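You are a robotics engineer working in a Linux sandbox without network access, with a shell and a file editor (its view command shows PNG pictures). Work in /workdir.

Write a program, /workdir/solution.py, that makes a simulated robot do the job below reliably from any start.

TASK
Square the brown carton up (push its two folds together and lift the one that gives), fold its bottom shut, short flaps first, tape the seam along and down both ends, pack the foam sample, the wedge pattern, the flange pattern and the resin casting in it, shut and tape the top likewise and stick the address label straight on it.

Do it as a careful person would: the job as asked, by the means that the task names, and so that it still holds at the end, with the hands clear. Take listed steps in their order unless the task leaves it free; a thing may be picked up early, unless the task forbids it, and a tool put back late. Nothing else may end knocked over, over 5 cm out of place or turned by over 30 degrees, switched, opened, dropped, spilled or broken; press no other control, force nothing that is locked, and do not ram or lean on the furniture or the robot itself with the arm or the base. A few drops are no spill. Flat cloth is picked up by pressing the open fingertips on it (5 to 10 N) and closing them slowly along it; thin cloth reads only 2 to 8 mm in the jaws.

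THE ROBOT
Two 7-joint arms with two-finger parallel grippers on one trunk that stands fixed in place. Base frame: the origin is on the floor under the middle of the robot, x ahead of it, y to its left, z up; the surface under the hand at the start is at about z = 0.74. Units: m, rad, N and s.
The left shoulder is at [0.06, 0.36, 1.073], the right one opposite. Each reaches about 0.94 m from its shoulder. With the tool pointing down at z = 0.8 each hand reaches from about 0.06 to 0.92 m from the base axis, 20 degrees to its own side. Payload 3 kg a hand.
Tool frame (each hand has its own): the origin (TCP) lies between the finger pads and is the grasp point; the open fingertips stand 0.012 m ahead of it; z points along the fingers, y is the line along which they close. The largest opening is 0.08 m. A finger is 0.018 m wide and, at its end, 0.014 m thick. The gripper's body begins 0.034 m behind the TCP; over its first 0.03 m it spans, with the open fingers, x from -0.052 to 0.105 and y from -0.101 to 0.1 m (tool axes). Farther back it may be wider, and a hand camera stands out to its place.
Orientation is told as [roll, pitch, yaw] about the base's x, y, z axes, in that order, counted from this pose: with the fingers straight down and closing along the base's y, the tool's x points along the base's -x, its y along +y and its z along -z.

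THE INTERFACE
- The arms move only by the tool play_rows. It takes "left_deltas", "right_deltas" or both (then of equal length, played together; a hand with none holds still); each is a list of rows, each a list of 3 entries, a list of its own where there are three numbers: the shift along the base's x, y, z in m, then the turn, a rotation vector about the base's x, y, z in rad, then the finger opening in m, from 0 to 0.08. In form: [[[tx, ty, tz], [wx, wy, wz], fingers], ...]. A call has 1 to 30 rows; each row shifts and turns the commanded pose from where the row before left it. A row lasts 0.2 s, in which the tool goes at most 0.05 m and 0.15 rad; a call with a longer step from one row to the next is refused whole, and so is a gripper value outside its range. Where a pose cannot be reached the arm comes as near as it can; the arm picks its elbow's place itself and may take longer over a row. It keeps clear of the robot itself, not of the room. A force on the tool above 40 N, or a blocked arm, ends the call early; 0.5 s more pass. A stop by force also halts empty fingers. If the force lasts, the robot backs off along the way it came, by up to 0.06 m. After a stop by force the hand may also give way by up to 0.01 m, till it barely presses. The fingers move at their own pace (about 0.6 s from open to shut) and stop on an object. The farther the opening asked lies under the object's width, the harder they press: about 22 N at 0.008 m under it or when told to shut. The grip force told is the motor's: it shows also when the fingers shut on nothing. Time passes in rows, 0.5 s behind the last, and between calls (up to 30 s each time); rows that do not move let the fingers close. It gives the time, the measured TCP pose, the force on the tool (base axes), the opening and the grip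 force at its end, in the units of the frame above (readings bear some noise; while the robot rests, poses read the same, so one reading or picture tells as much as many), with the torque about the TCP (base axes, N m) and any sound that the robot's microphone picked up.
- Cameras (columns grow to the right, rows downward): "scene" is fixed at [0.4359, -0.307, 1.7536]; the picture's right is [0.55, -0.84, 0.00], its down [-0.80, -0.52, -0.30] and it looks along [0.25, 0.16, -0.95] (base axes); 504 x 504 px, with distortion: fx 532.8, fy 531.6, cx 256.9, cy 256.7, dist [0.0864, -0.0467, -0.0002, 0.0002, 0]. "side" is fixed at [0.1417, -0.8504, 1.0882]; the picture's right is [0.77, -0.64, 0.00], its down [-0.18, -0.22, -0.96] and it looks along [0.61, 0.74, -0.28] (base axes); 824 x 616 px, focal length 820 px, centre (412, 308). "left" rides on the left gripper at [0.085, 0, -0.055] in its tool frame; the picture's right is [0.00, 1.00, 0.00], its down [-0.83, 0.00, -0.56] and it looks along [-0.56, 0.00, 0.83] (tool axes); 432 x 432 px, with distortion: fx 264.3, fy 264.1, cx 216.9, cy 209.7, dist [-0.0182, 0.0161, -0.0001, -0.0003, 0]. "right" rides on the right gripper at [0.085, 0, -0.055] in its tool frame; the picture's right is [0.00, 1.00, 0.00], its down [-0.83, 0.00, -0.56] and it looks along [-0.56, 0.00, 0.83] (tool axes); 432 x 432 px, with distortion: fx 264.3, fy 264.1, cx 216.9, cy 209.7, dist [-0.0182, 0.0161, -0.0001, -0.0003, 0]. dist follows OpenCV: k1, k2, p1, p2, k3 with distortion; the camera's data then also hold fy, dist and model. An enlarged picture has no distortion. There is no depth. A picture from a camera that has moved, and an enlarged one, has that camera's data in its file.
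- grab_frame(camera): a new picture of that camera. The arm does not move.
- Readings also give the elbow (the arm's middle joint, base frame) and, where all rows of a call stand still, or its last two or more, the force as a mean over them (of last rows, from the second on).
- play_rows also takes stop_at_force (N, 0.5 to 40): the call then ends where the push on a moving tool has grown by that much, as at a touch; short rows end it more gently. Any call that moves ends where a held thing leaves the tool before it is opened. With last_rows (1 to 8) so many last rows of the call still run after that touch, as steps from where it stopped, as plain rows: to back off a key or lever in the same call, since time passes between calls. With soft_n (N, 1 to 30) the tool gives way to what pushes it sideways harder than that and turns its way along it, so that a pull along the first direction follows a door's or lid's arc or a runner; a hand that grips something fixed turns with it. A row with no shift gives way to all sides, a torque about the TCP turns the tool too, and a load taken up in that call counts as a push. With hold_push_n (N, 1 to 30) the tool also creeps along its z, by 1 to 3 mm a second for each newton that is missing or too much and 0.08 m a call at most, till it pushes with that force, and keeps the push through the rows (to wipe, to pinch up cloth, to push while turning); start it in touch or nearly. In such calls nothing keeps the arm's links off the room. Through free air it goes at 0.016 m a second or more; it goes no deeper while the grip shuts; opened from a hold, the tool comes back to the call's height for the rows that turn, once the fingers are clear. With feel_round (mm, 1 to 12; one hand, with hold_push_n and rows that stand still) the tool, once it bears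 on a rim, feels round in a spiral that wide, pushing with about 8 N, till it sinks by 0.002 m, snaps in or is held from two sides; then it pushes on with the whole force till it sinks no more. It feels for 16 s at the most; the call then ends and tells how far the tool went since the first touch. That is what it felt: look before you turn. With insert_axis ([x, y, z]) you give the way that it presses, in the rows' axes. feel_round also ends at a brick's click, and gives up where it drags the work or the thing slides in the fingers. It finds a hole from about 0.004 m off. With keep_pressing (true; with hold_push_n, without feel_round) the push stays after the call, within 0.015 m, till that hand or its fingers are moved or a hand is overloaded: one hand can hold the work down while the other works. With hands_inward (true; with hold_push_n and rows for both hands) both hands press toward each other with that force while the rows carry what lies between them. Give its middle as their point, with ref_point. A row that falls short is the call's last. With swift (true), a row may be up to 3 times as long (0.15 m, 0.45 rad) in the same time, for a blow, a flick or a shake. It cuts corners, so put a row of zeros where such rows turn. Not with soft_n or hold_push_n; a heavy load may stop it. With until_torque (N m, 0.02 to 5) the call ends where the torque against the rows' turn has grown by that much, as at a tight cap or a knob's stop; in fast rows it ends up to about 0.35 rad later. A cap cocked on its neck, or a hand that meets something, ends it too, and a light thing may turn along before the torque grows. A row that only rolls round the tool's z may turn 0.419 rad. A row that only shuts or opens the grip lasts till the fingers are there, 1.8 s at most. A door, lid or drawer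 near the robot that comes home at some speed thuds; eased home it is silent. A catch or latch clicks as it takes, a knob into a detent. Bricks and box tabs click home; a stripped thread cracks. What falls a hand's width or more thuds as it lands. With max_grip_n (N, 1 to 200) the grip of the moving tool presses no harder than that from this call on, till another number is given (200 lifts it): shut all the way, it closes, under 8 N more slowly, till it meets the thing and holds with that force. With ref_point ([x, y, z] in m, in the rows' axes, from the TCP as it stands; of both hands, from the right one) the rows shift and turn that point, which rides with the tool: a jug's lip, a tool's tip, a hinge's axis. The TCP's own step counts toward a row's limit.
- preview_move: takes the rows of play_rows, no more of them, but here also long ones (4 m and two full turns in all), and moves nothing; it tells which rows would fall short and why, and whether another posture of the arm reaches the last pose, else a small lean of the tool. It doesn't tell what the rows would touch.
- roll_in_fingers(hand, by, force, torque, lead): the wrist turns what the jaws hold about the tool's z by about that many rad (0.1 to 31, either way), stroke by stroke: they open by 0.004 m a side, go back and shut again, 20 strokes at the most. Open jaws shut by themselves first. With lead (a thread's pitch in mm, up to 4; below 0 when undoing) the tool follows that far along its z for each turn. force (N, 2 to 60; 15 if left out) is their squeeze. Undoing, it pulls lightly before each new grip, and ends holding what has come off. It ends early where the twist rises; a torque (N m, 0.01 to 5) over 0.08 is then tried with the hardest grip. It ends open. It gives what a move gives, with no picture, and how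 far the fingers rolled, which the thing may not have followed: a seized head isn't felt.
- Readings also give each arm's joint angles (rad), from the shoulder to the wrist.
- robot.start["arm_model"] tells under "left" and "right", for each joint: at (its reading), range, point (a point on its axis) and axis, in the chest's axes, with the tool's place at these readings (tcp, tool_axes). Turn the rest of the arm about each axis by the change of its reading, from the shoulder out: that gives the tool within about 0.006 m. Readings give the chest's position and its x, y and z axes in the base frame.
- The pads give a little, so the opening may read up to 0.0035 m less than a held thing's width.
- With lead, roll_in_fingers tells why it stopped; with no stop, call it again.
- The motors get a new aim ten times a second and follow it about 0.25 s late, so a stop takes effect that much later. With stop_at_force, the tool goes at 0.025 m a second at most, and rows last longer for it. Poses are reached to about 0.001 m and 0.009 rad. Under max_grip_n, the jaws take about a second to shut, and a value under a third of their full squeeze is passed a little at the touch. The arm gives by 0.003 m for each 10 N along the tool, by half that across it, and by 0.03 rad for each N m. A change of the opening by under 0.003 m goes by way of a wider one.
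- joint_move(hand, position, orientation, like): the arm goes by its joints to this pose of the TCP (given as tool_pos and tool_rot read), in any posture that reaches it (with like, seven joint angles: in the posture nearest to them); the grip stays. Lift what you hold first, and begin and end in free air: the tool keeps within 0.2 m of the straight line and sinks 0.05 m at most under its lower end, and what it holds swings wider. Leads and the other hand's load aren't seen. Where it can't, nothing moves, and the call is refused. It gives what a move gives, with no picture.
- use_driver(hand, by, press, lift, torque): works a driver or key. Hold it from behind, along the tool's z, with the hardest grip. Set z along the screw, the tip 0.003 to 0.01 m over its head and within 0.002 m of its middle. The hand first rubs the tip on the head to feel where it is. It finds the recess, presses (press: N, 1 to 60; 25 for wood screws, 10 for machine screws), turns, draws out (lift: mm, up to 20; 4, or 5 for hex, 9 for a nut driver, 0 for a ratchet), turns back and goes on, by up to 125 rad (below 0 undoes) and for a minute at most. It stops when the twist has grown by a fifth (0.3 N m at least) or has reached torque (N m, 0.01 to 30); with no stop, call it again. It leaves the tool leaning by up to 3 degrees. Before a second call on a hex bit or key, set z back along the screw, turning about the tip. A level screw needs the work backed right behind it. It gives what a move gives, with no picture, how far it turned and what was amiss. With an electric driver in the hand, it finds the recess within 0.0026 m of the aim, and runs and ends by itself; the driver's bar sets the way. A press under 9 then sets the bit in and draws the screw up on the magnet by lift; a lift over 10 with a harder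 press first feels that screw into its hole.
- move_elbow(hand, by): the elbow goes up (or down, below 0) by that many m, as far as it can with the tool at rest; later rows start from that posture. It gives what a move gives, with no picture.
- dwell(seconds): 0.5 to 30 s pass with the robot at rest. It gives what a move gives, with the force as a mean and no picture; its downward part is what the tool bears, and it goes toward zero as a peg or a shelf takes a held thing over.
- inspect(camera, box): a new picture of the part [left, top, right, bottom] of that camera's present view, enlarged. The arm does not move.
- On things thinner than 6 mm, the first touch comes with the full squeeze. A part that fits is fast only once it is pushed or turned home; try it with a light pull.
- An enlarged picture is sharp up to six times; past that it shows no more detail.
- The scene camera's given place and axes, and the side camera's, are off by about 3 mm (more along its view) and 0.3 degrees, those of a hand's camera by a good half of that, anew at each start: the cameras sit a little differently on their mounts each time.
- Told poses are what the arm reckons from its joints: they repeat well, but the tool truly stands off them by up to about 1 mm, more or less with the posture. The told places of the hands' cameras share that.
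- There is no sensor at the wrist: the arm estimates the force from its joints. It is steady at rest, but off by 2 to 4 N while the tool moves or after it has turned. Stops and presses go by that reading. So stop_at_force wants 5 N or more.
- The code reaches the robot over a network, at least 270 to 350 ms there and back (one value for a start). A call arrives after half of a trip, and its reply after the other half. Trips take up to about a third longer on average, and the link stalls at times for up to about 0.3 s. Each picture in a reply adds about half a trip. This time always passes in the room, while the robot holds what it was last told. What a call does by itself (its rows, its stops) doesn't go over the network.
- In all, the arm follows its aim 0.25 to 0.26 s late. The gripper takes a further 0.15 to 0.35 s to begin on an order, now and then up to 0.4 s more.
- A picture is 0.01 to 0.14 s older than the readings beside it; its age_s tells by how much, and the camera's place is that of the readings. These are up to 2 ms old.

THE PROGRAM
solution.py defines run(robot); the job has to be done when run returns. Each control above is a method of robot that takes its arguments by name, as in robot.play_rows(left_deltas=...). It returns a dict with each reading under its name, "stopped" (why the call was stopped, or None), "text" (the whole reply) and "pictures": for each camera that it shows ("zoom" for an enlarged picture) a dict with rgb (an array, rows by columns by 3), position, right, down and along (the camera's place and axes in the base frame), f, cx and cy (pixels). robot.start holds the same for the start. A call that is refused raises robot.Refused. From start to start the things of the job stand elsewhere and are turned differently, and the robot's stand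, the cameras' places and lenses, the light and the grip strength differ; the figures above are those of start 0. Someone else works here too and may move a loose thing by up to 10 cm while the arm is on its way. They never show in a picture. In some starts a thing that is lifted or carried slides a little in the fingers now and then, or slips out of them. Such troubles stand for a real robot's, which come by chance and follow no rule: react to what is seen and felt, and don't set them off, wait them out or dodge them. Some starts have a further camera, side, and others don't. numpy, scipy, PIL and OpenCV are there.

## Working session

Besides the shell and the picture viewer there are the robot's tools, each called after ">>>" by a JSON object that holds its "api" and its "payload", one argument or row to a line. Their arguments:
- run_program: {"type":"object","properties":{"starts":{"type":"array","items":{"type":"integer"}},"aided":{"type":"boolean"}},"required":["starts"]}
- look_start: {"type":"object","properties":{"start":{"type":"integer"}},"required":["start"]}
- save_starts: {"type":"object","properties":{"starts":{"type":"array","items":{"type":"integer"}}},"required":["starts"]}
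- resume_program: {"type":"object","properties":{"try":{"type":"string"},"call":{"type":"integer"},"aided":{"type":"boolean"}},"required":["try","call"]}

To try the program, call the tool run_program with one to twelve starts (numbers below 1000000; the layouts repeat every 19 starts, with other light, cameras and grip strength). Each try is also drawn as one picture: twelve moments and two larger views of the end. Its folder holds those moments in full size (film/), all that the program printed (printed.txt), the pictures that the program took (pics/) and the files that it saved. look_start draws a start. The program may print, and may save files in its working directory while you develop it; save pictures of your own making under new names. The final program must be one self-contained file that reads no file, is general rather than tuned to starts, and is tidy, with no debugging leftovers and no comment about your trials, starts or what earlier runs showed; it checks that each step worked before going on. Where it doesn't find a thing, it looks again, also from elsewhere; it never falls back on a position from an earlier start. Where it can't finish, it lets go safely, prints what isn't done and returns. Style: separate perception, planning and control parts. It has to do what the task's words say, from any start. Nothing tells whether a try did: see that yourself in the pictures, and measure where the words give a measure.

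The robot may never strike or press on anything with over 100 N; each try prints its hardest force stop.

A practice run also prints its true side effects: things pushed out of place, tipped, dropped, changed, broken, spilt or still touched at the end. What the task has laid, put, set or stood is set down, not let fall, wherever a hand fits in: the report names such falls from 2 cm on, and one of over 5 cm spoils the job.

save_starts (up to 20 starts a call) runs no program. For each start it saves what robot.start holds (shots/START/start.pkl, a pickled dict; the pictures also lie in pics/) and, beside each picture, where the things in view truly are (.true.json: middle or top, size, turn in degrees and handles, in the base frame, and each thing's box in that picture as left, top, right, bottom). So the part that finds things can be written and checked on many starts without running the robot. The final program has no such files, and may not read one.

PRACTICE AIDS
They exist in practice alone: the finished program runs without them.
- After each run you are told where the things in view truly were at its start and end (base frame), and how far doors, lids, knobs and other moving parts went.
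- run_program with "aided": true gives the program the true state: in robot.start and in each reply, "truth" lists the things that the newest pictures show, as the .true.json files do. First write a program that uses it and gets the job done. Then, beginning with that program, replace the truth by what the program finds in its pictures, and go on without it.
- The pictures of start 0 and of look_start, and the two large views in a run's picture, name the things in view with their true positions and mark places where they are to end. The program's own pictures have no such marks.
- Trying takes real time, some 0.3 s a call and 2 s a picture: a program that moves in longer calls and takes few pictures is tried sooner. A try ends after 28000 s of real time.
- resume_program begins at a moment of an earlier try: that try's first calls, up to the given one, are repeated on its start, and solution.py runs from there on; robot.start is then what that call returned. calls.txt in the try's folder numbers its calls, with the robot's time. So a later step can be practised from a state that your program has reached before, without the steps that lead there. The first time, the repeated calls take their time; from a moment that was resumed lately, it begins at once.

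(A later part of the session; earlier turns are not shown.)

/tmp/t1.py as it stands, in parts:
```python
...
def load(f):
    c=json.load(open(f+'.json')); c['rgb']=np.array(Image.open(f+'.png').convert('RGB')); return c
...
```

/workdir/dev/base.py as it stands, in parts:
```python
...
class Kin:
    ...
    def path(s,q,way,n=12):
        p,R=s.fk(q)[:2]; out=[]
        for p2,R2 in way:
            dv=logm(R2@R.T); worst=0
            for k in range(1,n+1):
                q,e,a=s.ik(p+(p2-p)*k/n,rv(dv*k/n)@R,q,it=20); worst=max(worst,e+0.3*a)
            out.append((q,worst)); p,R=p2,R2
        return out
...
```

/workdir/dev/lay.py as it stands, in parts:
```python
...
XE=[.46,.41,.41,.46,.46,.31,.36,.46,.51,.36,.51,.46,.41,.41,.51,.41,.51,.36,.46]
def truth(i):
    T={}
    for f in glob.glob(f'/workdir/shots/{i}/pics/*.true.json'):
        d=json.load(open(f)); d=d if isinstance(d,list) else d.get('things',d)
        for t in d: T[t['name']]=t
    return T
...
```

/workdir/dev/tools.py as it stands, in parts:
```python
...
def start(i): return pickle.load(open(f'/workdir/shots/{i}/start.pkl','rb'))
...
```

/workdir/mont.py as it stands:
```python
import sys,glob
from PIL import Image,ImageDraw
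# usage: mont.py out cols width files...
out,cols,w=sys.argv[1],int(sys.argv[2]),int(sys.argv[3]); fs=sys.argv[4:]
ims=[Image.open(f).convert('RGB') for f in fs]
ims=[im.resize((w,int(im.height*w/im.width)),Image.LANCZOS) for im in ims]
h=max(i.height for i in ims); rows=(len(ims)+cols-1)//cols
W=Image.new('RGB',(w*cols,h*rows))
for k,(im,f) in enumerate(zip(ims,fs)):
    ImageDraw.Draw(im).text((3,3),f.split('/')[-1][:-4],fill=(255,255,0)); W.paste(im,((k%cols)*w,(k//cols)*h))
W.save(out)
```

```bash
cd /workdir; for f in lib4 lib5 e9 e10 e11 e12 e13 lay tools; do echo "#### $f"; cat dev/$f.py; done; cat mk.sh show.sh; cat /tmp/t1.py
```

```text
#### lib4
def put_gun(b,H,y,to,t,sl=0):
    R=rz(y)@DOWN@ry(sl); way=gun_way(H,to,t)
    b.go(right=way[::-1][:-1]+[way[0][:3]],log='flat')
    b.go(right=[(H+Z*0.04,R,None,14),(H+Z*0.012,None,None,3),(H+Z*0.001,None,None,3),(None,None,0.045,4),(H+Z*0.12,)],log='laid')
def turn(b,c,a,h0,h1,to,off,r0,dr):
    """h0: centre height over the table now, h1: after; off: grip (w,z) from centre"""
    w=np.cross(Z,a); o=w*off[0]+Z*off[1]
    P=lambda p,r,gap,g=None:[clamp_pose(p,a,s,rad(r),gap)+(g,) for s in(1,-1)]
    b.go2([P(c+o+Z*0.1,r0,0.06,0.05),P(c+o,r0,0.05),P(c+o,r0,0.025)+[2],P(c+o,r0,-0.004)+[7]],log='clamp')
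    way=[P(c+o+Z*0.015,r0,-0.004)+[2]]
    for k in np.linspace(0,1,13)[1:]:
        ph=k*np.pi/2; m=c*(1-k)+to*k; m[2]=0.74+h1*np.sin(ph)+h0*np.cos(ph)+0.015
        e=m+rv(-a*rad(dr)*k)@o; way.append(P(e,r0+dr*k,-0.004))
    b.go2(way,log='turned'); b.state('turned')
    e=e-Z*0.0155
    b.go2([P(e,r0+dr,-0.004)+[3],P(e,r0+dr,-0.004)+[2],P(e,r0+dr,0.006)+[3],P(e+Z*0.02,r0+dr,0.04)],log='free'); b.state('free')
def flare(b,c,a,w,top=68):
    def P(s,psi,gap=0.0,up=0):
        out=s*w; psi=rad(psi); d=Z*np.cos(psi)+out*np.sin(psi); H=c+out*0.08+Z*0.048
        if s>0:
            R=frame(-Z+a*0.15+w*(0.05+0.38*psi),x=w); return H+d*0.057-out*gap+Z*up-R@V(0.009,0,0.012),R,0.03
        be=rad(42); z=-Z*np.cos(be)+w*np.sin(be); R=rz(rad(24))@frame(z,x=out)
        corner=H+d*0.08+z*0.02 if psi<be else H+d*0.06
        return corner-out*gap+Z*up-R@V(0.009,0.014,0.012),R,0.0
    S=lambda *k:[P(1,*k),P(-1,*k)]
    b.go2([[(P(1,0,0.01,0.08)[0]-a*0.05,)+P(1,0)[1:],(P(-1,0,0,0.08)[0]-w*0.05+a*0.1,)+P(-1,0)[1:]]])
    b.go2([S(0,0.008,0.04),S(0,0.008),S(0,0.002)]+[S(p) for p in np.linspace(6,top,11)],log='flare'); b.state('flared')
    b.go2([S(p) for p in np.linspace(top-10,15,5)]+[S(15,0,0.06)]); b.state('free')
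    b.go(right=[(b.cmd['right'][0]+a*0.3-w*0.03+Z*0.05,)])
def grasp(b,name,xdir,phi,off=0,depth=0.013,g=0.07):
    for k in range(2):
        t=b.truth[name]; y=rad(t['yaw']); e=V(np.cos(y),np.sin(y),0) if 'flange' not in name else xdir
        e=e*np.sign(e@xdir); R=frame(-Z*np.cos(rad(phi))+e*np.sin(rad(phi)),x=e)
        h=2*(t['centre'][2]-0.74); p=V(*t['centre'][:2],0.74+h-depth+0.012)+e*off
        b.go(left=[(p+Z*0.2,R,g)]*(1-k)+[(p+Z*0.06,R)]); b.pic('left')
    b.go(left=[(p+Z*0.03,),(p,None,None,3),(p,None,0.0,4)],log=name)
    b.go(left=[(p+Z*0.03,None,None,3),(p+Z*0.22,)]); return p[2]-0.74,R
def inbox(c,a,w,th,ph,z,clear=0.004,da=None):
    R=rv(w*rad(-th))@rv(a*rad(ph))@frame(-Z,x=w); t=rad(abs(th))
    if da is None: da=np.sign(th)*(0.11-0.1*np.cos(t)+0.034*np.sin(t)-clear)
    p=c+a*da-w*np.interp(ph,[5,12],[0.02,0.011]); return V(p[0],p[1],z),R
def pack(b,name,th,ph,half,push=None):
    b.pic('scene'); c,a,w=stand(b)
    hz,_=grasp(b,name,w,ph); g=b.r['left_gripper_width']
    z=0.748+hz*np.cos(rad(th))+half*abs(np.sin(rad(th)))+0.002; I=lambda *k,**kw:inbox(c,a,w,*k,**kw)
    b.go(left=[I(0,ph,1.0),I(0,ph,0.90)]); b.go(left=[I(0,ph,z+0.05),I(th,ph,z+0.036),I(th,ph,z+0.02)],step=0.012,turn=0.08); b.state()
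    b.go(left=[I(th,ph,z)],stop_at_force=7); log_(z)
    b.go(left=[(None,None,g+0.012,4),I(th,ph,0.812)+(None,3)])
    if push:
        t0,p0=push; s=-np.sign(t0)
        b.go(left=[I(t0,p0,0.806)+(0.0,4),I(t0,p0,0.798)],turn=0.1); b.go(left=[I(t0,p0,0.778)],stop_at_force=7)
        b.go(left=[I(0,5,0.778,da=s*0.005)+(None,3)]+[(None,None,x,2) for x in(0.02,0.04,0.06,0.08)]+[(None,None,0.05,2)],turn=0.08,log='pushed'); ph=5
    b.go(left=[I(0,ph,0.83)+(None,4),I(0,ph,0.98)]); b.state()
    b.pic('left'); c,a,w=stand(b); t=b.truth[name]; d=V(*t['centre'])-c; log_(name,round(d@a,3),round(d@w,3),t['centre'][2],t['yaw'],t['tilt'])
#### lib5
def tape(b,c,a,w,last=-32):
    top=c[2]+0.0515; E=c+a*0.1135; E[2]=top; F=E-a*0.227
    take_gun(b,E+a*0.07+Z*0.0,w); b.pic('scene'); sl=slip_of(b)
    G=lambda P,t:gun_pose(P,w,t,0.059,sl)
    hold_flaps(b,c,a,w,-0.09,50,0.005)
    b.go(right=[G(E+a*0.03-Z*0.05,42),G(E+a*0.012-Z*0.05,42)+(None,3),G(E-Z*0.05,42)+(None,4),(None,None,None,2)],log='wall')
    b.go(right=[G(E+Z*0.002,42)+(None,8),G(E-a*0.003+Z*0.0105,40)+(None,2),G(E-a*0.015+Z*0.0105,35)+(None,2),G(E-a*0.03+Z*0.007,25)+(None,3),G(E-a*0.06+Z*0.007,22)+(None,3)],log='on top'); b.state()
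    p=b.cmd['left'][0]; b.go(left=[(p+Z*0.03-a*0.02,None,None,2),(V(0.6,0.28,1.1),)])
    b.go(right=[G(F+Z*0.007,22)+(None,14)]+[G(F+0.009*(Z*np.cos(t)-a*np.sin(t)),22-47*t/(np.pi/2))+(None,2) for t in rad(V(15,30,45,60,75,90))]+[G(F-a*0.014-Z*0.008,last)+(None,3)],log='corner'); b.state()
    R=frame(-Z,x=w); p=c-a*0.02+w*0.05; p[2]=top+0.012
    way=[(V(0.66,0.2,1.12),R,0.0),(V(0.66,0.0,1.08),),(p+Z*0.13,),(p+Z*0.02,),(p,None,None,3),(p-Z*0.005,None,None,3)]
    b.go(left=way[:2]); b.go(left=way[2:]); b.state('held')
    b.go(right=[G(F-a*0.007-Z*0.008,last)+(None,3),G(F-a*0.007-Z*0.058,last)+(None,8),(None,None,None,2)],log='down'); b.state('down')
    b.go(right=[G(F-a*0.012-Z*0.058,last)+(None,2)])
    b.go(left=[(p+Z*0.02,None,None,2)]+way[:3][::-1])
    b.go(right=[G(F-a*0.012-Z*0.058,t) for t in range(last+6,21,6)]); b.state('cut')
    b.go(right=[G(F-a*0.04-Z*0.05,18)+(None,3),G(F-a*0.05+Z*0.04,30)+(None,4),G(F+a*0.05+Z*0.07,40)+(None,4)]); b.state('away')
    return E
def home(b,h,p=None,yaw=0):
    p=(V(0.52,0.22,1.05) if h=='left' else V(0.52,-0.48,1.05)) if p is None else p
    like=[0.3,0.0,0.0,2.1,0,1.0,0.3+rad(yaw)] if h=='left' else [-0.3,0.0,0.0,2.1,0,1.0,-0.3+rad(yaw)]
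    r=b.take(b.robot.joint_move(hand=h,position=p.tolist(),orientation=[0,0,float(rad(yaw))],like=like)); b.sync(h); log_('home',h,r['time'],r[h+'_joint angles'],r['stopped'])
#### e9
def main(b,n):
    home(b,'right'); home(b,'left'); b.pic('scene'); c,a,w=stand(b); b.showq=True
    short_flaps(b,c,a,w,120,60,0.055); b.pic('scene'); c,a,w=stand(b)
    long_flaps(b,c,a,w,-34,-31); b.go(left=[(V(0.6,0.1,1.05),rz(rad(-100))@DOWN)]); b.pic('scene'); c,a,w=stand(b)
    E=tape(b,c,a,w)
    put_gun(b,V(0.662,-0.679,0.769),rad(10),E+a*0.06+Z*0.04,w); b.state('gun'); side(b,c,0.2)
    p,R=look_pose(c+Z*0.03,rad(-120),rad(35),0.4); b.mv('left',p,R,soft=True); b.pic('left')
#### e10
def main(b,n):
    b.pic('scene'); c,a,w=stand(b); last=-36
    top=c[2]+0.0515; E=c+a*0.1135; E[2]=top; F=E-a*0.227; sl=slip_of(b); log_(b.r['right_grip_force'])
    G=lambda P,t:gun_pose(P,w,t,0.0575,sl)
    def rep(tag):
        log_('     ',tag,'Fa %.1f Fz %.1f Mw %.2f'%(b.force('right')@a,b.force('right')[2],V(*b.r['right_moment'])@w))
    def st(P,t,tag):
        r=b.take(b.robot.play_rows(right_deltas=b.rows('right',[G(P,t)+(None,2),(None,None,None,4)],0.04,0.14)[0])); b.cmd['right']=G(P,t)
        p,R=b.pose('right'); roller=p+R@np.linalg.inv(G(P,t)[1])@(P-G(P,t)[0])
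        log_(tag,'Fa %.1f Fz %.1f Mw %.2f w%.1f roller a %.1f z %.1f'%(b.force('right')@a,b.force('right')[2],V(*r['right_moment'])@w,r['right_gripper_width']*1e3,(roller-E)@a*1e3,(roller-E)[2]*1e3),[l for l in r['text'].split('\n') if 'heard' in l],b.truth['brown carton']['centre'])
    b.go(right=[G(E+a*0.03-Z*0.055,42)])
    for k,d in enumerate((20,14,11,8,5,2,-1,-4,-8)): st(E+a*d/1000-Z*(0.058-0.001*k),42,d)
    side(b,E-Z*0.02,0.1)
    for z in(35,20,8): st(E-a*0.004-Z*z/1000,42,z)
    st(E+a*0.004-Z*0.002,42,'edge')
    b.go(right=[G(E+a*0.004+Z*0.005,42)+(None,2),G(E-a*0.003+Z*0.0105,40)+(None,2),G(E-a*0.015+Z*0.0105,35)+(None,2),G(E-a*0.03+Z*0.007,25)+(None,3),G(E-a*0.06+Z*0.007,22)+(None,3)],log='on top'); b.state()
    p=b.cmd['left'][0]; b.go(left=[(p+Z*0.03-a*0.02,None,None,2),(V(0.6,0.28,1.1),)])
    b.go(right=[G(F+Z*0.007,22)+(None,14)]+[G(F+0.009*(Z*np.cos(t)-a*np.sin(t)),22-47*t/(np.pi/2))+(None,2) for t in rad(V(15,30,45,60,75,90))]+[G(F-a*0.016-Z*0.008,last)+(None,3)],log='corner'); b.state()
    R=frame(-Z,x=w); p=c-a*0.02+w*0.05; p[2]=top+0.012
    way=[(V(0.66,0.2,1.12),R,0.0),(V(0.66,0.0,1.08),),(p+Z*0.13,),(p+Z*0.02,),(p,None,None,3),(p-Z*0.007,None,None,3)]
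    b.go(left=way[:2]); b.go(left=way[2:]); b.state('held')
    for k,d in enumerate((16,12,9,6,3,0)): st(F-a*d/1000-Z*(0.008+0.001*k),last,d)
    for z in(25,40,55): st(F-Z*z/1000,last,z)
    st(F-a*0.010-Z*0.056,last,'ease')
    b.go(left=[(p+Z*0.02,None,None,2)]+way[:3][::-1])
    for t in range(-20,21,8): st(F-a*0.012-Z*0.057,t,t)
    b.go(right=[G(F-a*0.04-Z*0.05,18)+(None,3),G(F-a*0.05+Z*0.04,30)+(None,4),G(F+a*0.15+Z*0.09,40)+(None,4)]); b.state('away')
    p,R=look_pose(F-Z*0.03,rad(-120),rad(30),0.3); b.mv('left',p,R,soft=True); b.pic('left'); side(b,E-Z*0.02,0.1)
#### e11
def stand(b):
    C=b.truth['brown carton']; y=rad(C['yaw']); a=V(np.cos(y),np.sin(y),0); w=np.cross(Z,a); return V(*C['centre'])-w*0.08175,a,w
def main(b,n):
    b.pic('scene'); c,a,w=stand(b); home(b,'left'); home(b,'right')
    P=lambda gap:[clamp_pose(c+Z*0.12,a,s,rad(20),gap)+(0.05,) for s in(1,-1)]
    b.go2([P(0.05)]); shift(b,c,a,(0.585,-0.125),rad(-106),dz=0.012)
    b.go(left=[(b.cmd['left'][0]+Z*0.15,)],right=[(b.cmd['right'][0]+Z*0.15,)]); home(b,'left'); home(b,'right'); b.pic('scene'); c,a,w=stand(b)
    top=c[2]+0.0515; E=c+a*0.1135; E[2]=top; F=E-a*0.227
    take_gun(b,E+a*0.07,w); b.pic('scene'); sl=slip_of(b); b.showq=True
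    G=lambda P,t:gun_pose(P,w,t,0.058,sl)
    hold_flaps(b,c,a,w,-0.09,50,0.007)
    def st(P,t,n=2):
        r=b.take(b.robot.play_rows(right_deltas=b.rows('right',[G(P,t)+(None,n),(None,None,None,2)],0.04,0.14)[0])); b.cmd['right']=G(P,t)
        d=(P-E)*1e3; f=b.force('right')
        return '(%.0f,%.0f,%d) %.0f,%.0f M%.1f w%.0f%s%s'%(d@a,d[2],t,f@a,f[2],V(*r['right_moment'])@w,r['right_gripper_width']*1e3,''.join(l[6:] for l in r['text'].split('\n') if 'heard' in l).upper(),' SHORT' if 'short' in r['text'] else '')
    def trial(lane,t0,over,z0):
        O=E+w*lane; rr=0.012-over; o=[]
        b.go(right=[G(O+a*0.04+Z*0.03,45),G(O+a*0.03-Z*z0,t0)],soft=True)
        o.append(st(O+a*0.015-Z*z0,t0)); o.append(st(O+a*rr-Z*z0,t0,4))
        for z in np.linspace(-z0,-0.006,5)[1:]: o.append(st(O+a*rr+Z*z,t0))
        for ph in(30,60,90):
            k=rad(ph); o.append(st(O+(a*np.cos(k)+Z*np.sin(k))*np.interp(ph,[0,45],[rr,0.009])-Z*0.002*(ph<45),min(t0,119-ph),3))
        o.append(st(O-a*0.02+Z*0.008,25)); o.append(st(O-a*0.04+Z*0.008,22))
        for h in(0.03,0.06,0.09,0.12,0.15): o.append(st(O-a*0.04+Z*h,22))
        log_(' | '.join(o)); b.state(); side(b,E-Z*0.02,0.12)
    trial(-0.052,80,0.006,0.05); trial(0.052,42,0.012,0.05); trial(0,80,0.006,0.05)
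#### e12
def stand(b):
    C=b.truth['brown carton']; y=rad(C['yaw']); a=V(np.cos(y),np.sin(y),0); w=np.cross(Z,a); return V(*C['centre'])-w*0.08175,a,w
def lab(b,tag):
    L=b.truth['address label']; p,R=b.pose('left'); log_(tag,L['centre'],L['yaw'],L['tilt'],L.get('size'),L.get('foot_top_z'),'in hand',R.T@(V(*L['centre'])-p), 'seen' if any(t['name']=='address label' for t in b.last['truth']) else 'stale')
def main(b,n):
    b.pic('scene'); c,a,w=stand(b); home(b,'left'); home(b,'right'); b.pic('scene'); b.showq=True
    L=b.truth['address label']; y=rad(L['yaw']+90); f=V(np.cos(y),np.sin(y),0); lc=V(*L['centre']); lab(b,'start')
    H=lambda f,t:frame(f*np.cos(rad(t))-Z*np.sin(rad(t)),x=np.cross(Z,f))
    R=H(f,33); p=lc-f*0.055+Z*0.001
    b.go(left=[(p-f*0.08+Z*0.12,R,0.03),(p-f*0.04+Z*0.004,),(p,None,None,5)],log='at'); side(b,lc,0.1)
    b.go(left=[(None,None,0.0,5)],log='shut'); lab(b,'shut'); side(b,lc,0.1)
    b.go(left=[(p-f*0.02+Z*0.02,None,None,4),(p-f*0.07+Z*0.07,None,None,5),(p-f*0.12+Z*0.15,)],log='up'); b.pic('scene'); lab(b,'up'); b.pic('left')
    top=c[2]+0.0515; R=H(a,36); q=c-a*0.069-w*0.042; q[2]=top
    b.go(left=[(q+Z*0.13,R),(q+Z*0.09,),(None,None,None,3)],log='over'); b.pic('scene'); lab(b,'over')
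    pr,Rr=look_pose(q+a*0.05+Z*0.03,rad(30),rad(25),0.25); b.mv('right',pr,Rr,0.0,soft=True); b.pic('right'); side(b,q+a*0.05+Z*0.03,0.12)
#### e13
def stand(b):
    C=b.truth['brown carton']; y=rad(C['yaw']); a=V(np.cos(y),np.sin(y),0); w=np.cross(Z,a); return V(*C['centre'])-w*0.08175,a,w
def lab(b,tag):
    L=b.truth['address label']; c,a,w=stand(b); d=V(*L['centre'])-c; log_(tag,'a%.4f w%.4f z%.4f'%(d@a,d@w,d[2]-0.0515),L['yaw'],L['tilt'],L.get('foot_top_z'),'C',b.truth['brown carton']['centre'],b.truth['brown carton']['yaw'], '' if any(t['name']=='address label' for t in b.last['truth']) else 'stale')
def main(b,n):
    b.pic('scene'); c,a,w=stand(b); b.showq=True
    H=lambda f,t:frame(f*np.cos(rad(t))-Z*np.sin(rad(t)),x=np.cross(Z,f))
    top=c[2]+0.0515; q=c-a*0.082-w*0.040; q[2]=top; Ln=0.118
    b.go(left=[(q+Z*0.1,),(q+Z*0.09,H(a,12)),(q+Z*0.06,),(None,None,None,2)],log='over'); b.pic('scene'); lab(b,'over'); side(b,q+a*0.05+Z*0.02,0.1)
    RR=frame(-Z-a*0.15,x=a); home(b,'right')
    far=q+a*Ln*np.cos(rad(24)); arc=lambda h:far-a*np.sqrt(Ln**2-h*h)+Z*h
    b.go(left=[(arc(0.048),None,None,3),(arc(0.035),None,None,3),(arc(0.02),None,None,3),(None,None,None,2)],log='low'); b.pic('scene'); lab(b,'low'); side(b,q+a*0.05+Z*0.02,0.1)
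    P=lambda d,h:far-a*d+Z*(0.0125+h)
    b.go(right=[(P(0.012,0.12),RR,0.03),(P(0.012,0.02),),(P(0.012,-0.002),None,None,5),(None,None,None,2),(P(0.012,0.012),None,None,2),(P(0.035,0.012),),(P(0.035,-0.002),None,None,4),(None,None,None,2)],log='press'); lab(b,'press'); side(b,q+a*0.05+Z*0.02,0.1)
    p=b.cmd['left'][0]
    b.go(left=[(p+Z*0.003,None,0.012,4),(p+Z*0.003-a*0.03,None,None,6),(None,None,None,2)],log='off'); lab(b,'off'); side(b,q+a*0.05+Z*0.02,0.1)
    b.go(left=[(p+Z*0.1-a*0.12,)],right=[(P(0.035,0.04),None,None,3),(P(-0.1,0.12),)]); b.pic('scene'); lab(b,'free'); side(b,q+a*0.05+Z*0.02,0.1)
#### lay
import json,glob,numpy as np
XE=[.46,.41,.41,.46,.46,.31,.36,.46,.51,.36,.51,.46,.41,.41,.51,.41,.51,.36,.46]
def truth(i):
    T={}
    for f in glob.glob(f'/workdir/shots/{i}/pics/*.true.json'):
        d=json.load(open(f)); d=d if isinstance(d,list) else d.get('things',d)
        for t in d: T[t['name']]=t
    return T
if __name__=='__main__':
    for i in range(19):
        T=truth(i); s=f'{i:2} xe{XE[i]:.2f}'
        for n in('brown carton','label feeder','red tape gun','foam sample','wedge pattern','flange pattern','resin casting'):
            t=T.get(n)
            if t is None: s+=f' {n[:2]} -'; continue
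            c=t['handles'][0] if 'gun' in n else t['centre']; s+=f" {n[:2]} {c[0]*100:.0f},{c[1]*100:.0f}"+(f",{t['yaw']:.0f}" if n[:2] in('br','la') or 'gun' in n else '')
        print(s)
    print(truth(3)['label feeder'],truth(3)['wedge pattern'],truth(3)['resin casting'],truth(3)['flange pattern'])
#### tools
import sys,json,cv2,numpy as np
sys.path.insert(0,'/workdir/dev')
from base import *
from PIL import Image
def load(f):
    f=f[:-4] if f.endswith('.png') else f
    c=json.load(open(f+'.json'))
    for k in('position','right','down','along','dist'):
        if k in c: c[k]=np.array(c[k],float)
    c['rgb']=np.array(Image.open(f+'.png').convert('RGB')); return c
def ortho(c,o,ex,ey,xr,yr,res,grid=0.01):
    xs=np.arange(xr[0],xr[1],res); ys=np.arange(yr[1],yr[0],-res)
    X,Y=np.meshgrid(xs,ys); P=o+X[...,None]*ex+Y[...,None]*ey
    uv=project(c,P.reshape(-1,3)).reshape(*X.shape,2).astype(np.float32)
    im=cv2.remap(c['rgb'],uv[...,0]-0.5,uv[...,1]-0.5,cv2.INTER_CUBIC).copy()
    if grid:
        ov=im.copy()
        for k in range(int(np.ceil(xr[0]/grid)),int(xr[1]/grid)+1):
            x=int(round((k*grid-xr[0])/res)); cv2.line(ov,(x,0),(x,im.shape[0]),(0,255,255) if k%5 else (255,255,0),1)
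            if k%5==0: cv2.putText(im,f'{k*grid*1000:.0f}',(x+2,12),0,0.4,(255,255,0))
        for k in range(int(np.ceil(yr[0]/grid)),int(yr[1]/grid)+1):
            y=int(round((yr[1]-k*grid)/res)); cv2.line(ov,(0,y),(im.shape[1],y),(0,255,255) if k%5 else (255,255,0),1)
            if k%5==0: cv2.putText(im,f'{k*grid*1000:.0f}',(2,y-2),0,0.4,(255,255,0))
        im=cv2.addWeighted(im,0.8,ov,0.2,0)
    return im
def save(im,f='v/m.png'): Image.fromarray(im).save('/workdir/'+f)
import pickle
def start(i): return pickle.load(open(f'/workdir/shots/{i}/start.pkl','rb'))
_S=start(0); KIN={h:Kin(_S['arm_model'][h]) for h in('left','right')}
def chk(h,way,q=None):
    k=KIN[h]; r=k.path(k.at if q is None else q,way)
    for (q,w),(p,R) in zip(r,way):
        P=k.fk(q)[2]; print(h,p,'q',np.round(q,2),'err %.3f'%w,'elbow',np.round(P[3],2),'wrist',np.round(P[4],2))
    return q
def swivel(h,q):
    P=KIN[h].fk(q)[2]; S,E,W=P[0],P[3],P[4]; n=unit(W-S); up=unit(Z-n*n[2]); out=np.cross(n,up)*(1 if h=='right' else -1)
    return deg(np.arctan2((E-S)@out,(E-S)@up))
def iksw(h,p,R,sw,q,it=60):
    k=KIN[h]; q=np.array(q,float)
    for i in range(it):
        p0,R0,P,A=k.fk(q); s0=swivel(h,q); e=np.r_[p-p0,0.3*logm(R@R0.T),0.2*rad((sw-s0+180)%360-180)]
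        if np.linalg.norm(e)<3e-4: return q
        Js=np.r_[[0.2*rad((swivel(h,q+1e-4*np.eye(7)[j])-s0+180)%360-180)/1e-4 for j in range(4)],0,0,0]
        J=np.vstack([np.cross(A,p0-P).T,0.3*A.T,Js]); dq=np.linalg.solve(J.T@J+1e-4*np.eye(7),J.T@e); q+=dq*min(1,0.4/np.abs(dq).max())
    return None
#!/bin/bash
cat dev/base.py "$@" > solution.py && python3 -m py_compile solution.py
#!/bin/bash
# show.sh nruns pattern cols width
cd /workdir; date +%T; ds=$(ls -d runs/* | tail -${1:-1}); for d in $ds; do echo $d; [ -f $d/log.txt ] && cut -c1-200 $d/log.txt; done
python3 mont.py v/m.png ${3:-4} ${4:-400} $(for x in $ds; do ls $x/pics/*.png | grep -v 000_ | tail -n +${5:-1} | grep -E "${2:-side}"; done)
import sys,glob,json,time; sys.path.insert(0,'/workdir/dev')
exec(open('/workdir/src/1_geometry.py').read()+open('/workdir/src/2_perception.py').read())
from lay import XE,truth
from PIL import Image
def load(f):
    c=json.load(open(f+'.json')); c['rgb']=np.array(Image.open(f+'.png').convert('RGB')); return c
def handview(f,opening=0.08,white=None):
    v=View(load(f),white); A=np.array([[0,1,0],[-0.829,0,-0.559],[-0.559,0,0.829]]); R=v.axes.T@A; P=Pose(v.position-R@vec(0.085,0,-0.055),R)
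    v.hide([P.carry(p) for p in hand_parts(opening)[:4]]); return v
def draw(v,parts,im=None,k=2):
    if im is None: im=cv2.resize((v.rgb*(0.6+0.4*v.clear[...,None])).astype(np.uint8),None,fx=k,fy=k,interpolation=cv2.INTER_CUBIC)
    a,b,s,n=outline(v,parts,3); p=v.project(np.vstack(parts))
    for q in p[a]+s*(p[b]-p[a]): cv2.circle(im,tuple(int(round(x)) for x in (q+0.5)*k-0.5),0,(0,255,255),1)
    return im
if __name__=='__main__':
  E={}; ims=[]; t0=time.time()
  for i in range(19):
    T=truth(i)
    for cam in HANDS:
        v=handview(f'/workdir/shots/{i}/pics/000_{cam}'); im=None
        for n,it in list(ITEMS.items())+[('brown carton',Item('card',lying_carton(2)))]:
            if n not in T: continue
            t=T[n]; u=v.project(vec(*t['centre']))
            if not(25<u[0]<405 and 25<u[1]<270): continue
            g=search([v],[(it.colour,inner_points(it.parts,150 if 'carton' in n else 40))],(XE[i],XE[i]+.45,-.55,.33),[0] if it.round else range(0,360,10 if 'carton' in n else 30),0.01)
            f=best_fit([v],it.colour,placed(it.parts),g,(0.02,0.02,20),0.3,spacing=5 if 'carton' in n else 2.5)
            if f is None: print(i,cam,n,'none',len(g)); continue
            p=Place(*f.values); tp=Place(*t['centre'][:2],t['yaw'])
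            if 'carton' in n: e=p.to_base(X*.08)-tp.to_base(X*.08)
            else: e=p.origin-tp.origin
            E.setdefault(n,[]).append([e[0]*1e3,e[1]*1e3,0 if it.round else wrap(p.yaw-tp.yaw,360 if 'wedge' in n else 180),f.score]); im=draw(v,placed(it.parts)(f.values),im)
        if im is not None and (i,cam) in((11,'right'),(7,'left')): ims.append(im)
  np.set_printoptions(precision=2,suppress=True)
  for n,e in E.items(): e=np.array(e); print(n,len(e),'mean',e.mean(0),'sd',e.std(0),'max',np.abs(e).max(0),'minscore',e[:,3].min())
  print(time.time()-t0); Image.fromarray(np.hstack(ims)).save('/workdir/v/m.png')
```

```bash
cd /workdir; python3 dev/lay.py; cat dev/e5.py dev/e6.py dev/e7.py dev/e8.py; python3 - <<'E'
import pickle
s=pickle.load(open('shots/3/start.pkl','rb'))
print(s.keys()); print(s['arm_model']['left']); print({k:(v if k!='rgb' else v.shape) for k,v in s['pictures']['left'].items()})
for i in range(19):
    s=pickle.load(open(f'shots/{i}/start.pkl','rb')); print(i,list(s['pictures']),s['left_tool_pos'],s['right_tool_pos'],s['chest position'],s['pictures']['scene']['position'])
E
ls runs | tail -5; ls runs/042_start3
```

```text
 0 xe0.46 br 70,-27,-73 la 80,-3,-73 re - fo 54,3 we 66,6 fl 53,19 re 61,-9
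 1 xe0.41 br - la 78,14,-90 re - fo 45,15 we 50,3 fl 53,29 re 63,11
 2 xe0.41 br 57,-27,-74 la - re - fo 58,-9 we 53,15 fl 62,6 re 47,-1
 3 xe0.46 br 65,-22,-90 la - re - fo 76,-7 we 61,12 fl 59,-1 re 49,9
 4 xe0.46 br 64,-19,-88 la - re - fo 60,2 we 62,22 fl 52,4 re 61,12
 5 xe0.31 br 48,-35,-88 la - re - fo 45,-9 we 42,8 fl 55,13 re 59,-5
 6 xe0.36 br 55,-25,-64 la - re - fo 52,17 we 50,2 fl 46,-7 re 40,2
 7 xe0.46 br 70,-18,-89 la 86,4,-108 re - fo 58,17 we 76,19 fl 61,-1 re 64,8
 8 xe0.51 br 74,-18,-102 la - re - fo 74,28 we 74,-0 fl 64,9 re 74,11
 9 xe0.36 br 62,-26,-110 la 73,4,-90 re - fo 60,5 we 68,18 fl 51,6 re 40,10
10 xe0.51 br 69,-22,-98 la - re - fo 82,-7 we 66,23 fl 79,6 re 63,-2
11 xe0.46 br 61,-25,-24 la - re - fo 69,-8 we 72,10 fl 59,-5 re 56,7
12 xe0.41 br 56,-32,26 la 80,6,-62 re - fo 66,-0 we 48,17 fl 59,13 re 46,4
13 xe0.41 br 69,-29,-70 la - re - fo 55,-9 we 64,12 fl 47,2 re 57,3
14 xe0.51 br 70,-22,-90 la - re - fo 70,4 we 57,-7 fl 82,-7 re 66,17
15 xe0.41 br 59,-27,-74 la 80,9,-99 re - fo 63,8 we 47,4 fl 76,-10 re 56,-1
16 xe0.51 br 69,-27,-101 la 90,9,-65 re - fo 66,-0 we 54,7 fl 73,21 re 57,-8
17 xe0.36 br - la 75,3,-74 re - fo 49,18 we 46,2 fl 65,16 re 54,-1
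18 xe0.46 br 72,-18,-87 la 83,14,-90 re - fo 49,20 we 60,23 fl 72,4 re 72,29
def main(b,n):
    b.pic('scene'); c,a,w=stand(b); b.showq=True
    long_flaps(b,c,a,w); side(b,c+Z*0.05,0.2)
def main(b,n):
    b.pic('scene'); c,a,w=stand(b); b.showq=True
    top=c[2]+0.0515; E=c+a*0.1135; E[2]=top; F=E-a*0.227; sl=rad(1)
    G=lambda P,t:gun_pose(P,w,t,0.059,sl)
    b.go(right=[G(F-a*0.014-Z*0.008,-36)+(None,4)]); log_(b.r['right_elbow'])
    R=frame(-Z,x=w); p=c-a*0.02+w*0.05; p[2]=top+0.012
    way=[(V(0.66,0.2,1.12),R,0.0),(V(0.66,0.0,1.1),),(p+Z*0.13,),(p+Z*0.02,),(p,None,None,3),(p-Z*0.005,None,None,3)]
    b.go(left=way[:2],soft=True); b.go(left=way[2:],soft=True); log_(b.r['left_elbow'],b.r['right_elbow']); b.state('held'); b.pic('side'); b.pic('scene')
    if b.short: return
    for d in(0.011,0.0095,0.008):
        b.go(right=[G(F-a*d-Z*0.008,-36)+(None,2),(None,None,None,3)]); b.state(str(d))
    b.go(right=[G(F-a*0.008-Z*0.055,-36)+(None,8),(None,None,None,2)]); b.state('down')
    b.go(right=[G(F-a*0.012-Z*0.055,-36)+(None,2)])
    b.go(left=[(p+Z*0.02,None,None,2)]+way[:3][::-1])
    b.go(right=[G(F-a*0.012-Z*0.055,t) for t in range(-30,19,6)]); b.state('cut')
    b.go(right=[G(F-a*0.04-Z*0.05,16)+(None,3),G(F-a*0.05+Z*0.03,30)+(None,4),G(F+a*0.05+Z*0.07,40)+(None,4)]); b.state('away')
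    p,R=look_pose(F-Z*0.03,rad(-120),rad(25),0.4); b.mv('left',p,R,soft=True); c1=b.pic('left'); CAMS['left']=c1; zoom_at(b,'left',F-Z*0.02,0.1)
def main(b,n):
    b.pic('scene'); c,a,w=stand(b); b.showq=True
    b.go(left=[(V(0.5,0.2,1.1),DOWN)])
    E=c+a*0.1135; E[2]=c[2]+0.0515
    put_gun(b,V(0.662,-0.679,0.769),rad(10),E+a*0.06+Z*0.0,w); b.state('gun')
    b.go(right=[(V(0.55,-0.5,1.0),DOWN)]); b.pic('scene'); c,a,w=stand(b)
    turn(b,c,a,0.129,0.0835,V(0.56,-0.21,0),(0,0.015),55,-90); side(b,c,0.35)
    c,_,ww,up=box_frame(b); log_(c,_,ww,up); a=unit(np.cross(up,Z)); log_(a); w=np.cross(Z,a); c[2]=0.8235
    turn(b,c,a,0.0835,0.0515,V(0.58,-0.17,0),(0.012,0.02),58,-90); side(b,c,0.35); log_(box_frame(b))
def main(b,n):
    b.pic('scene')
    b.mv('left',V(0.6,0.1,1.05),DOWN); b.pic('left')
    pack(b,'resin casting',-25,12,0.018,(6,5))
    pack(b,'flange pattern',6,5,0.027,(-13,8))
    pack(b,'wedge pattern',6,5,0.018)
dict_keys(['stopped', 'text', 'time', 'left_tool_pos', 'left_tool_rot', 'left_ft_force', 'left_moment', 'left_gripper_width', 'left_grip_force', 'left_joint angles', 'left_elbow', 'right_tool_pos', 'right_tool_rot', 'right_ft_force', 'right_moment', 'right_gripper_width', 'right_grip_force', 'right_joint angles', 'right_elbow', 'chest position', 'chest axes', 'pictures', 'arm_model'])
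{'at': [0.22689, -0.08762, 0.0932, 2.1574, 0.00681, 1.07041, 0.32044], 'range': [[-2.86234, 2.86234], [-1.72788, 1.72788], [-2.86234, 2.86234], [0.10472, 3.03687], [-2.86234, 2.86234], [-0.57596, 3.12414], [-3.64774, 2.07694]], 'point': [[0.06, 0.36, 0.0], [0.06, 0.36, 0.0], [0.033, 0.3662, 0.3148], [0.111, 0.3403, 0.322], [0.4688, 0.2228, 0.2105], [0.4688, 0.2228, 0.2105], [0.5527, 0.1956, 0.1036]], 'axis': [[0.0, 0.0, -1.0], [0.225, 0.9744, 0.0], [0.0853, -0.0197, -0.9962], [0.3144, 0.9493, 0.0082], [-0.8346, 0.2723, 0.4788], [0.3113, 0.9503, 0.0021], [-0.0016, -0.0017, 1.0]], 'slides': [False, False, False, False, False, False, False], 'tcp': [0.5528, 0.1957, 0.0036], 'tool_axes': [[-1.0, -0.0039, -0.0016], [-0.0039, 1.0, 0.0017], [0.0016, 0.0017, -1.0]]}
{'position': array([0.4678, 0.196 , 1.1311]), 'right': array([-4.8e-03,  1.0e+00, -3.0e-04]), 'down': array([0.8252, 0.0041, 0.5649]), 'along': array([ 0.5649,  0.0025, -0.8252]), 'f': 264.3, 'cx': 216.9, 'cy': 209.7, 'fy': 264.1, 'dist': array([-0.0182,  0.0161, -0.0001, -0.0003,  0.    ]), 'model': 'radial', 'age_s': 0.046, 'rgb': (432, 432, 3)}
0 ['scene', 'right', 'left', 'side'] [0.5238, 0.1466, 1.0473] [0.4643, -0.3669, 1.0667] [-0.0, -0.0002, 1.0731] [ 0.4359 -0.307   1.7536]
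1 ['scene', 'right', 'left', 'side'] [0.6109, 0.2296, 1.0267] [0.6094, -0.2632, 1.0828] [-0.0001, -0.0001, 1.0729] [0.3075 0.1294 2.0939]
2 ['scene', 'right', 'left', 'side'] [0.4801, 0.0702, 1.0269] [0.5087, -0.3243, 0.9985] [-0.0001, 0.0001, 1.0729] [0.4195 0.054  1.7412]
3 ['scene', 'right', 'left', 'side'] [0.5527, 0.1956, 1.0767] [0.5439, -0.378, 1.0255] [-0.0, -0.0, 1.0731] [ 0.4299 -0.0304  1.7851]
4 ['scene', 'right', 'left', 'side'] [0.6728, 0.1498, 1.0068] [0.6249, -0.2745, 1.0224] [0.0001, 0.0001, 1.073] [0.3766 0.0953 1.7854]
5 ['scene', 'right', 'left', 'side'] [0.4087, 0.0393, 1.0501] [0.5063, -0.3876, 0.9923] [-0.0, -0.0, 1.073] [0.5773 0.0856 2.1172]
6 ['scene', 'right', 'left', 'side'] [0.6369, 0.1429, 1.0719] [0.4058, -0.3264, 1.0074] [-0.0, -0.0, 1.073] [ 0.2693 -0.0793  1.8249]
7 ['scene', 'right', 'left', 'side'] [0.6694, 0.1815, 1.0135] [0.4788, -0.2462, 0.9842] [0.0, -0.0002, 1.073] [ 0.4509 -0.2148  1.831 ]
8 ['scene', 'right', 'left', 'side'] [0.5771, 0.185, 0.9851] [0.6176, -0.2839, 0.9813] [0.0001, 0.0003, 1.073] [0.4584 0.066  1.8124]
9 ['scene', 'right', 'left', 'side'] [0.6139, 0.1152, 1.0593] [0.4625, -0.261, 1.0752] [-0.0, -0.0, 1.073] [ 0.6493 -0.082   1.7986]
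10 ['scene', 'right', 'left', 'side'] [0.5344, 0.1231, 1.0848] [0.5227, -0.3165, 0.9782] [-0.0001, -0.0, 1.0731] [ 0.5477 -0.1068  1.7842]
11 ['scene', 'right', 'left', 'side'] [0.421, 0.5746, 1.0487] [0.4893, -0.3189, 1.0127] [-0.0001, 0.0001, 1.0729] [ 0.8736 -0.0227  1.9948]
12 ['scene', 'right', 'left', 'side'] [0.5576, 0.1026, 1.0274] [0.4446, -0.3478, 1.063] [-0.0001, -0.0001, 1.0731] [ 0.3763 -0.2048  1.7564]
13 ['scene', 'right', 'left', 'side'] [0.4223, 0.5722, 0.9983] [0.5408, -0.4093, 0.9898] [0.0, -0.0, 1.073] [0.3801 0.1186 1.9536]
14 ['scene', 'right', 'left', 'side'] [0.577, 0.1426, 1.0146] [0.595, -0.3218, 1.0231] [-0.0, -0.0001, 1.0731] [0.5342 0.1839 1.7466]
15 ['scene', 'right', 'left', 'side'] [0.6551, 0.1356, 1.0007] [0.4848, -0.3668, 1.07] [-0.0001, -0.0, 1.0731] [ 0.2441 -0.0937  1.7699]
16 ['scene', 'right', 'left', 'side'] [0.5486, 0.1781, 0.9926] [0.4422, -0.2842, 1.0711] [-0.0001, -0.0, 1.073] [ 0.5109 -0.3676  1.7629]
17 ['scene', 'right', 'left', 'side'] [0.6079, 0.1923, 1.0126] [0.5646, -0.2677, 1.0478] [-0.0, 0.0001, 1.073] [0.6073 0.019  1.7806]
18 ['scene', 'right', 'left', 'side'] [0.4931, 0.1685, 1.0615] [0.4628, -0.2216, 1.0747] [-0.0001, -0.0, 1.0728] [ 0.42   -0.0756  1.759 ]
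038_start3
039_start3
040_start3
041_start3
042_start3
calls.txt
film
film.png
log.txt
pics
printed.txt
solution.pyTraceback (most recent call last):
  File "/workdir/dev/lay.py", line 17, in <module>
    print(truth(3)['label feeder'],truth(3)['wedge pattern'],truth(3)['resin casting'],truth(3)['flange pattern'])
          ~~~~~~~~^^^^^^^^^^^^^^^^
KeyError: 'label feeder'
```

View /workdir/start0/pics/000_scene.png

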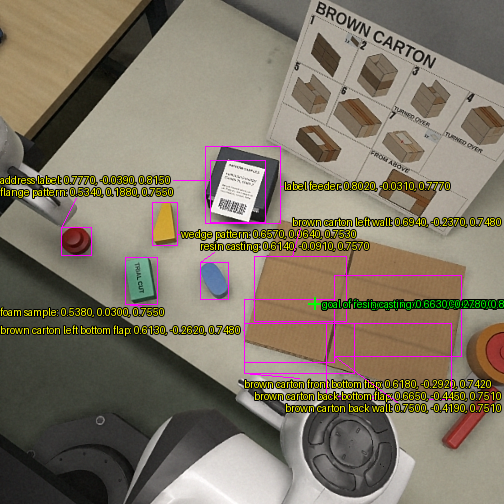

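```bash
cd /workdir; python3 - <<'E'
import sys; sys.path.insert(0,'dev')
from lay import *
import collections
for i in range(19):
    T=truth(i)
    s=f'{i:2} xe{XE[i]:.2f}'
    for n in('brown carton','address label','label feeder','red tape gun'):
        t=T.get(n)
        if t is None: s+=f' | {n[:2]} -'; continue
        c=t['handles'][0] if 'gun' in n else t['centre']; s+=f" | {n[:2]} {c[0]*100:.1f},{c[1]*100:.1f},{t['yaw']:.0f}"
    print(s)
print(list(truth(0)))
for n in('address label','label feeder','brown carton','brown carton left wall','brown carton front top flap','brown carton inside','foam sample'):
    print(truth(0).get(n))
E
ls shots/0 shots/0/pics; cat runs/042_start3/printed.txt | head -30; ls runs/037_start3; cat runs/037_start3/calls.txt | tail -5
```

```text
 0 xe0.46 | br 70.3,-26.6,-73 | ad 77.7,-3.9,-73 | la 80.2,-3.1,-73 | re -
 1 xe0.41 | br - | ad 75.5,14.0,-90 | la 78.1,14.0,-90 | re -
 2 xe0.41 | br 57.5,-26.7,-74 | ad 72.9,-1.9,-61 | la - | re -
 3 xe0.46 | br 65.0,-22.0,-90 | ad 80.5,4.0,-90 | la - | re -
 4 xe0.46 | br 64.4,-19.2,-88 | ad 83.2,2.7,-90 | la - | re -
 5 xe0.31 | br 48.5,-34.8,-88 | ad 67.5,3.8,-87 | la - | re -
 6 xe0.36 | br 54.9,-25.0,-64 | ad 73.9,-3.1,-112 | la - | re -
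 7 xe0.46 | br 69.7,-18.0,-89 | ad 83.2,4.6,-108 | la 85.6,3.8,-108 | re -
 8 xe0.51 | br 73.5,-17.9,-102 | ad 89.4,8.9,-112 | la - | re -
 9 xe0.36 | br 62.0,-25.6,-110 | ad 70.5,4.0,-90 | la 73.1,4.0,-90 | re -
10 xe0.51 | br 69.3,-21.9,-98 | ad 88.5,7.3,-94 | la - | re -
11 xe0.46 | br 60.7,-25.3,-24 | ad 83.6,-4.4,-80 | la - | re -
12 xe0.41 | br 56.5,-31.8,26 | ad 77.7,4.3,-62 | la 80.0,5.5,-62 | re -
13 xe0.41 | br 68.8,-29.1,-70 | ad 76.3,-0.5,-127 | la - | re -
14 xe0.51 | br 70.0,-22.0,-90 | ad 85.5,4.0,-90 | la - | re -
15 xe0.41 | br 58.7,-27.1,-74 | ad 77.1,9.7,-99 | la 79.7,9.3,-99 | re -
16 xe0.51 | br 69.3,-26.8,-101 | ad 87.3,7.9,-65 | la 89.7,9.0,-65 | re -
17 xe0.36 | br - | ad 72.3,2.2,-74 | la 74.8,2.9,-74 | re -
18 xe0.46 | br 72.3,-17.5,-87 | ad 80.5,14.0,-90 | la 83.1,14.0,-90 | re -
['brown carton', 'foam sample', 'brown carton inside', 'wedge pattern', 'flange pattern', 'resin casting', 'address label', 'brown carton left bottom flap', 'brown carton front bottom flap', 'brown carton back bottom flap', 'brown carton right bottom flap', 'brown carton left wall', 'brown carton back wall', 'label feeder', 'brown carton right wall']
{'name': 'address label', 'centre': [0.777, -0.039, 0.815], 'size': [0.076, 0.114, 0.0], 'yaw': -73.0, 'tilt': 0, 'foot_top_z': [0.814, 0.816], 'box': [62, 253, 139, 304]}
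{'name': 'label feeder', 'centre': [0.802, -0.031, 0.777], 'size': [0.12, 0.118, 0.075], 'yaw': -73.0, 'tilt': 0, 'foot_top_z': [0.74, 0.815], 'box': [64, 234, 164, 314]}
{'name': 'brown carton', 'centre': [0.703, -0.266, 0.742], 'size': [0.22, 0.096, 0.004], 'yaw': -73.0, 'tilt': 0, 'foot_top_z': [0.74, 0.743], 'box': [5, 177, 49, 226]}
{'name': 'brown carton left wall', 'centre': [0.694, -0.237, 0.748], 'moves': 'turns', 'axis': [-0.96, -0.29, 0.0], 'pivot': [0.718, -0.313, 0.749], 'now': 2.0, 'shut_open': [90.0, 0.0], 'box': [-7, 180, 46, 240]}
None
{'name': 'brown carton inside', 'top': [0.663, -0.278, 0.823], 'size': [0.208, 0.148], 'yaw': -73.0}
{'name': 'foam sample', 'centre': [0.538, 0.03, 0.755], 'size': [0.08, 0.045, 0.03], 'yaw': -135.0, 'tilt': 0, 'foot_top_z': [0.74, 0.77], 'box': [87, 85, 164, 159]}
shots/0:
pics
start.pkl

shots/0/pics:
000_left.json
000_left.png
000_left.true.json
000_right.json
000_right.png
000_right.true.json
000_scene.json
000_scene.png
000_scene.true.json
000_side.json
000_side.png
000_side.true.json
calls.txt
film
film.png
log.txt
pics
printed.txt
solution.py
175 509.5 s play_rows
176 509.9 s grab_frame
177 510.4 s inspect
178 514.0 s play_rows
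179 514.3 s grab_frame
```

```bash
cd /workdir; cat dev/e4.py; ls runs/037_start3/pics/*.png | tail -12; ls runs/041_start3/pics/*.png runs/040_start3/pics/*.png; python3 mont.py v/m.png 4 432 shots/7/pics/000_left.png shots/12/pics/000_left.png $(ls runs/037_start3/pics/*left.png | tail -1) runs/041_start3/pics/000_right.png
```

```text
def main(b,n):
    move_item(b,'flange pattern',(0.56,0.24)); drag(b,(0.60,-0.24),rad(-90))
    square(b,132,0 if n==3 else 12); c,a,w,up=box_frame(b); log_(c,a,w,up); c[2]=0.8235
    side(b,c,0.3); b.showq=True
    quarter(b,c,a,0.129,0.0835,to=V(0.58,-0.20,0),off=(0,0.01)); log_(box_frame(b))
    side(b,box_frame(b)[0],0.3)
runs/037_start3/pics/189_left.png
runs/037_start3/pics/192_scene.png
runs/037_start3/pics/196_scene.png
runs/037_start3/pics/206_scene.png
runs/037_start3/pics/210_scene.png
runs/037_start3/pics/227_side.png
runs/037_start3/pics/228_zoom.png
runs/037_start3/pics/230_left.png
runs/040_start3/pics/236_left.png
runs/040_start3/pics/237_scene.png
runs/040_start3/pics/246_scene.png
runs/040_start3/pics/250_scene.png
runs/040_start3/pics/271_side.png
runs/040_start3/pics/272_zoom.png
runs/040_start3/pics/291_zoom.png
runs/040_start3/pics/310_zoom.png
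runs/041_start3/pics/236_left.png
runs/041_start3/pics/237_scene.png
runs/041_start3/pics/240_scene.png
runs/041_start3/pics/242_side.png
runs/041_start3/pics/243_zoom.png
runs/041_start3/pics/245_zoom.png
runs/041_start3/pics/247_scene.png
runs/041_start3/pics/248_left.png
runs/041_start3/pics/250_scene.png
runs/041_start3/pics/252_right.png
runs/041_start3/pics/253_zoom.pngTraceback (most recent call last):
  File "/workdir/mont.py", line 5, in <module>
    ims=[Image.open(f).convert('RGB') for f in fs]
         ~~~~~~~~~~^^^
    fp = builtins.open(filename, "rb")
FileNotFoundError: [Errno 2] No such file or directory: 'runs/041_start3/pics/000_right.png'
```

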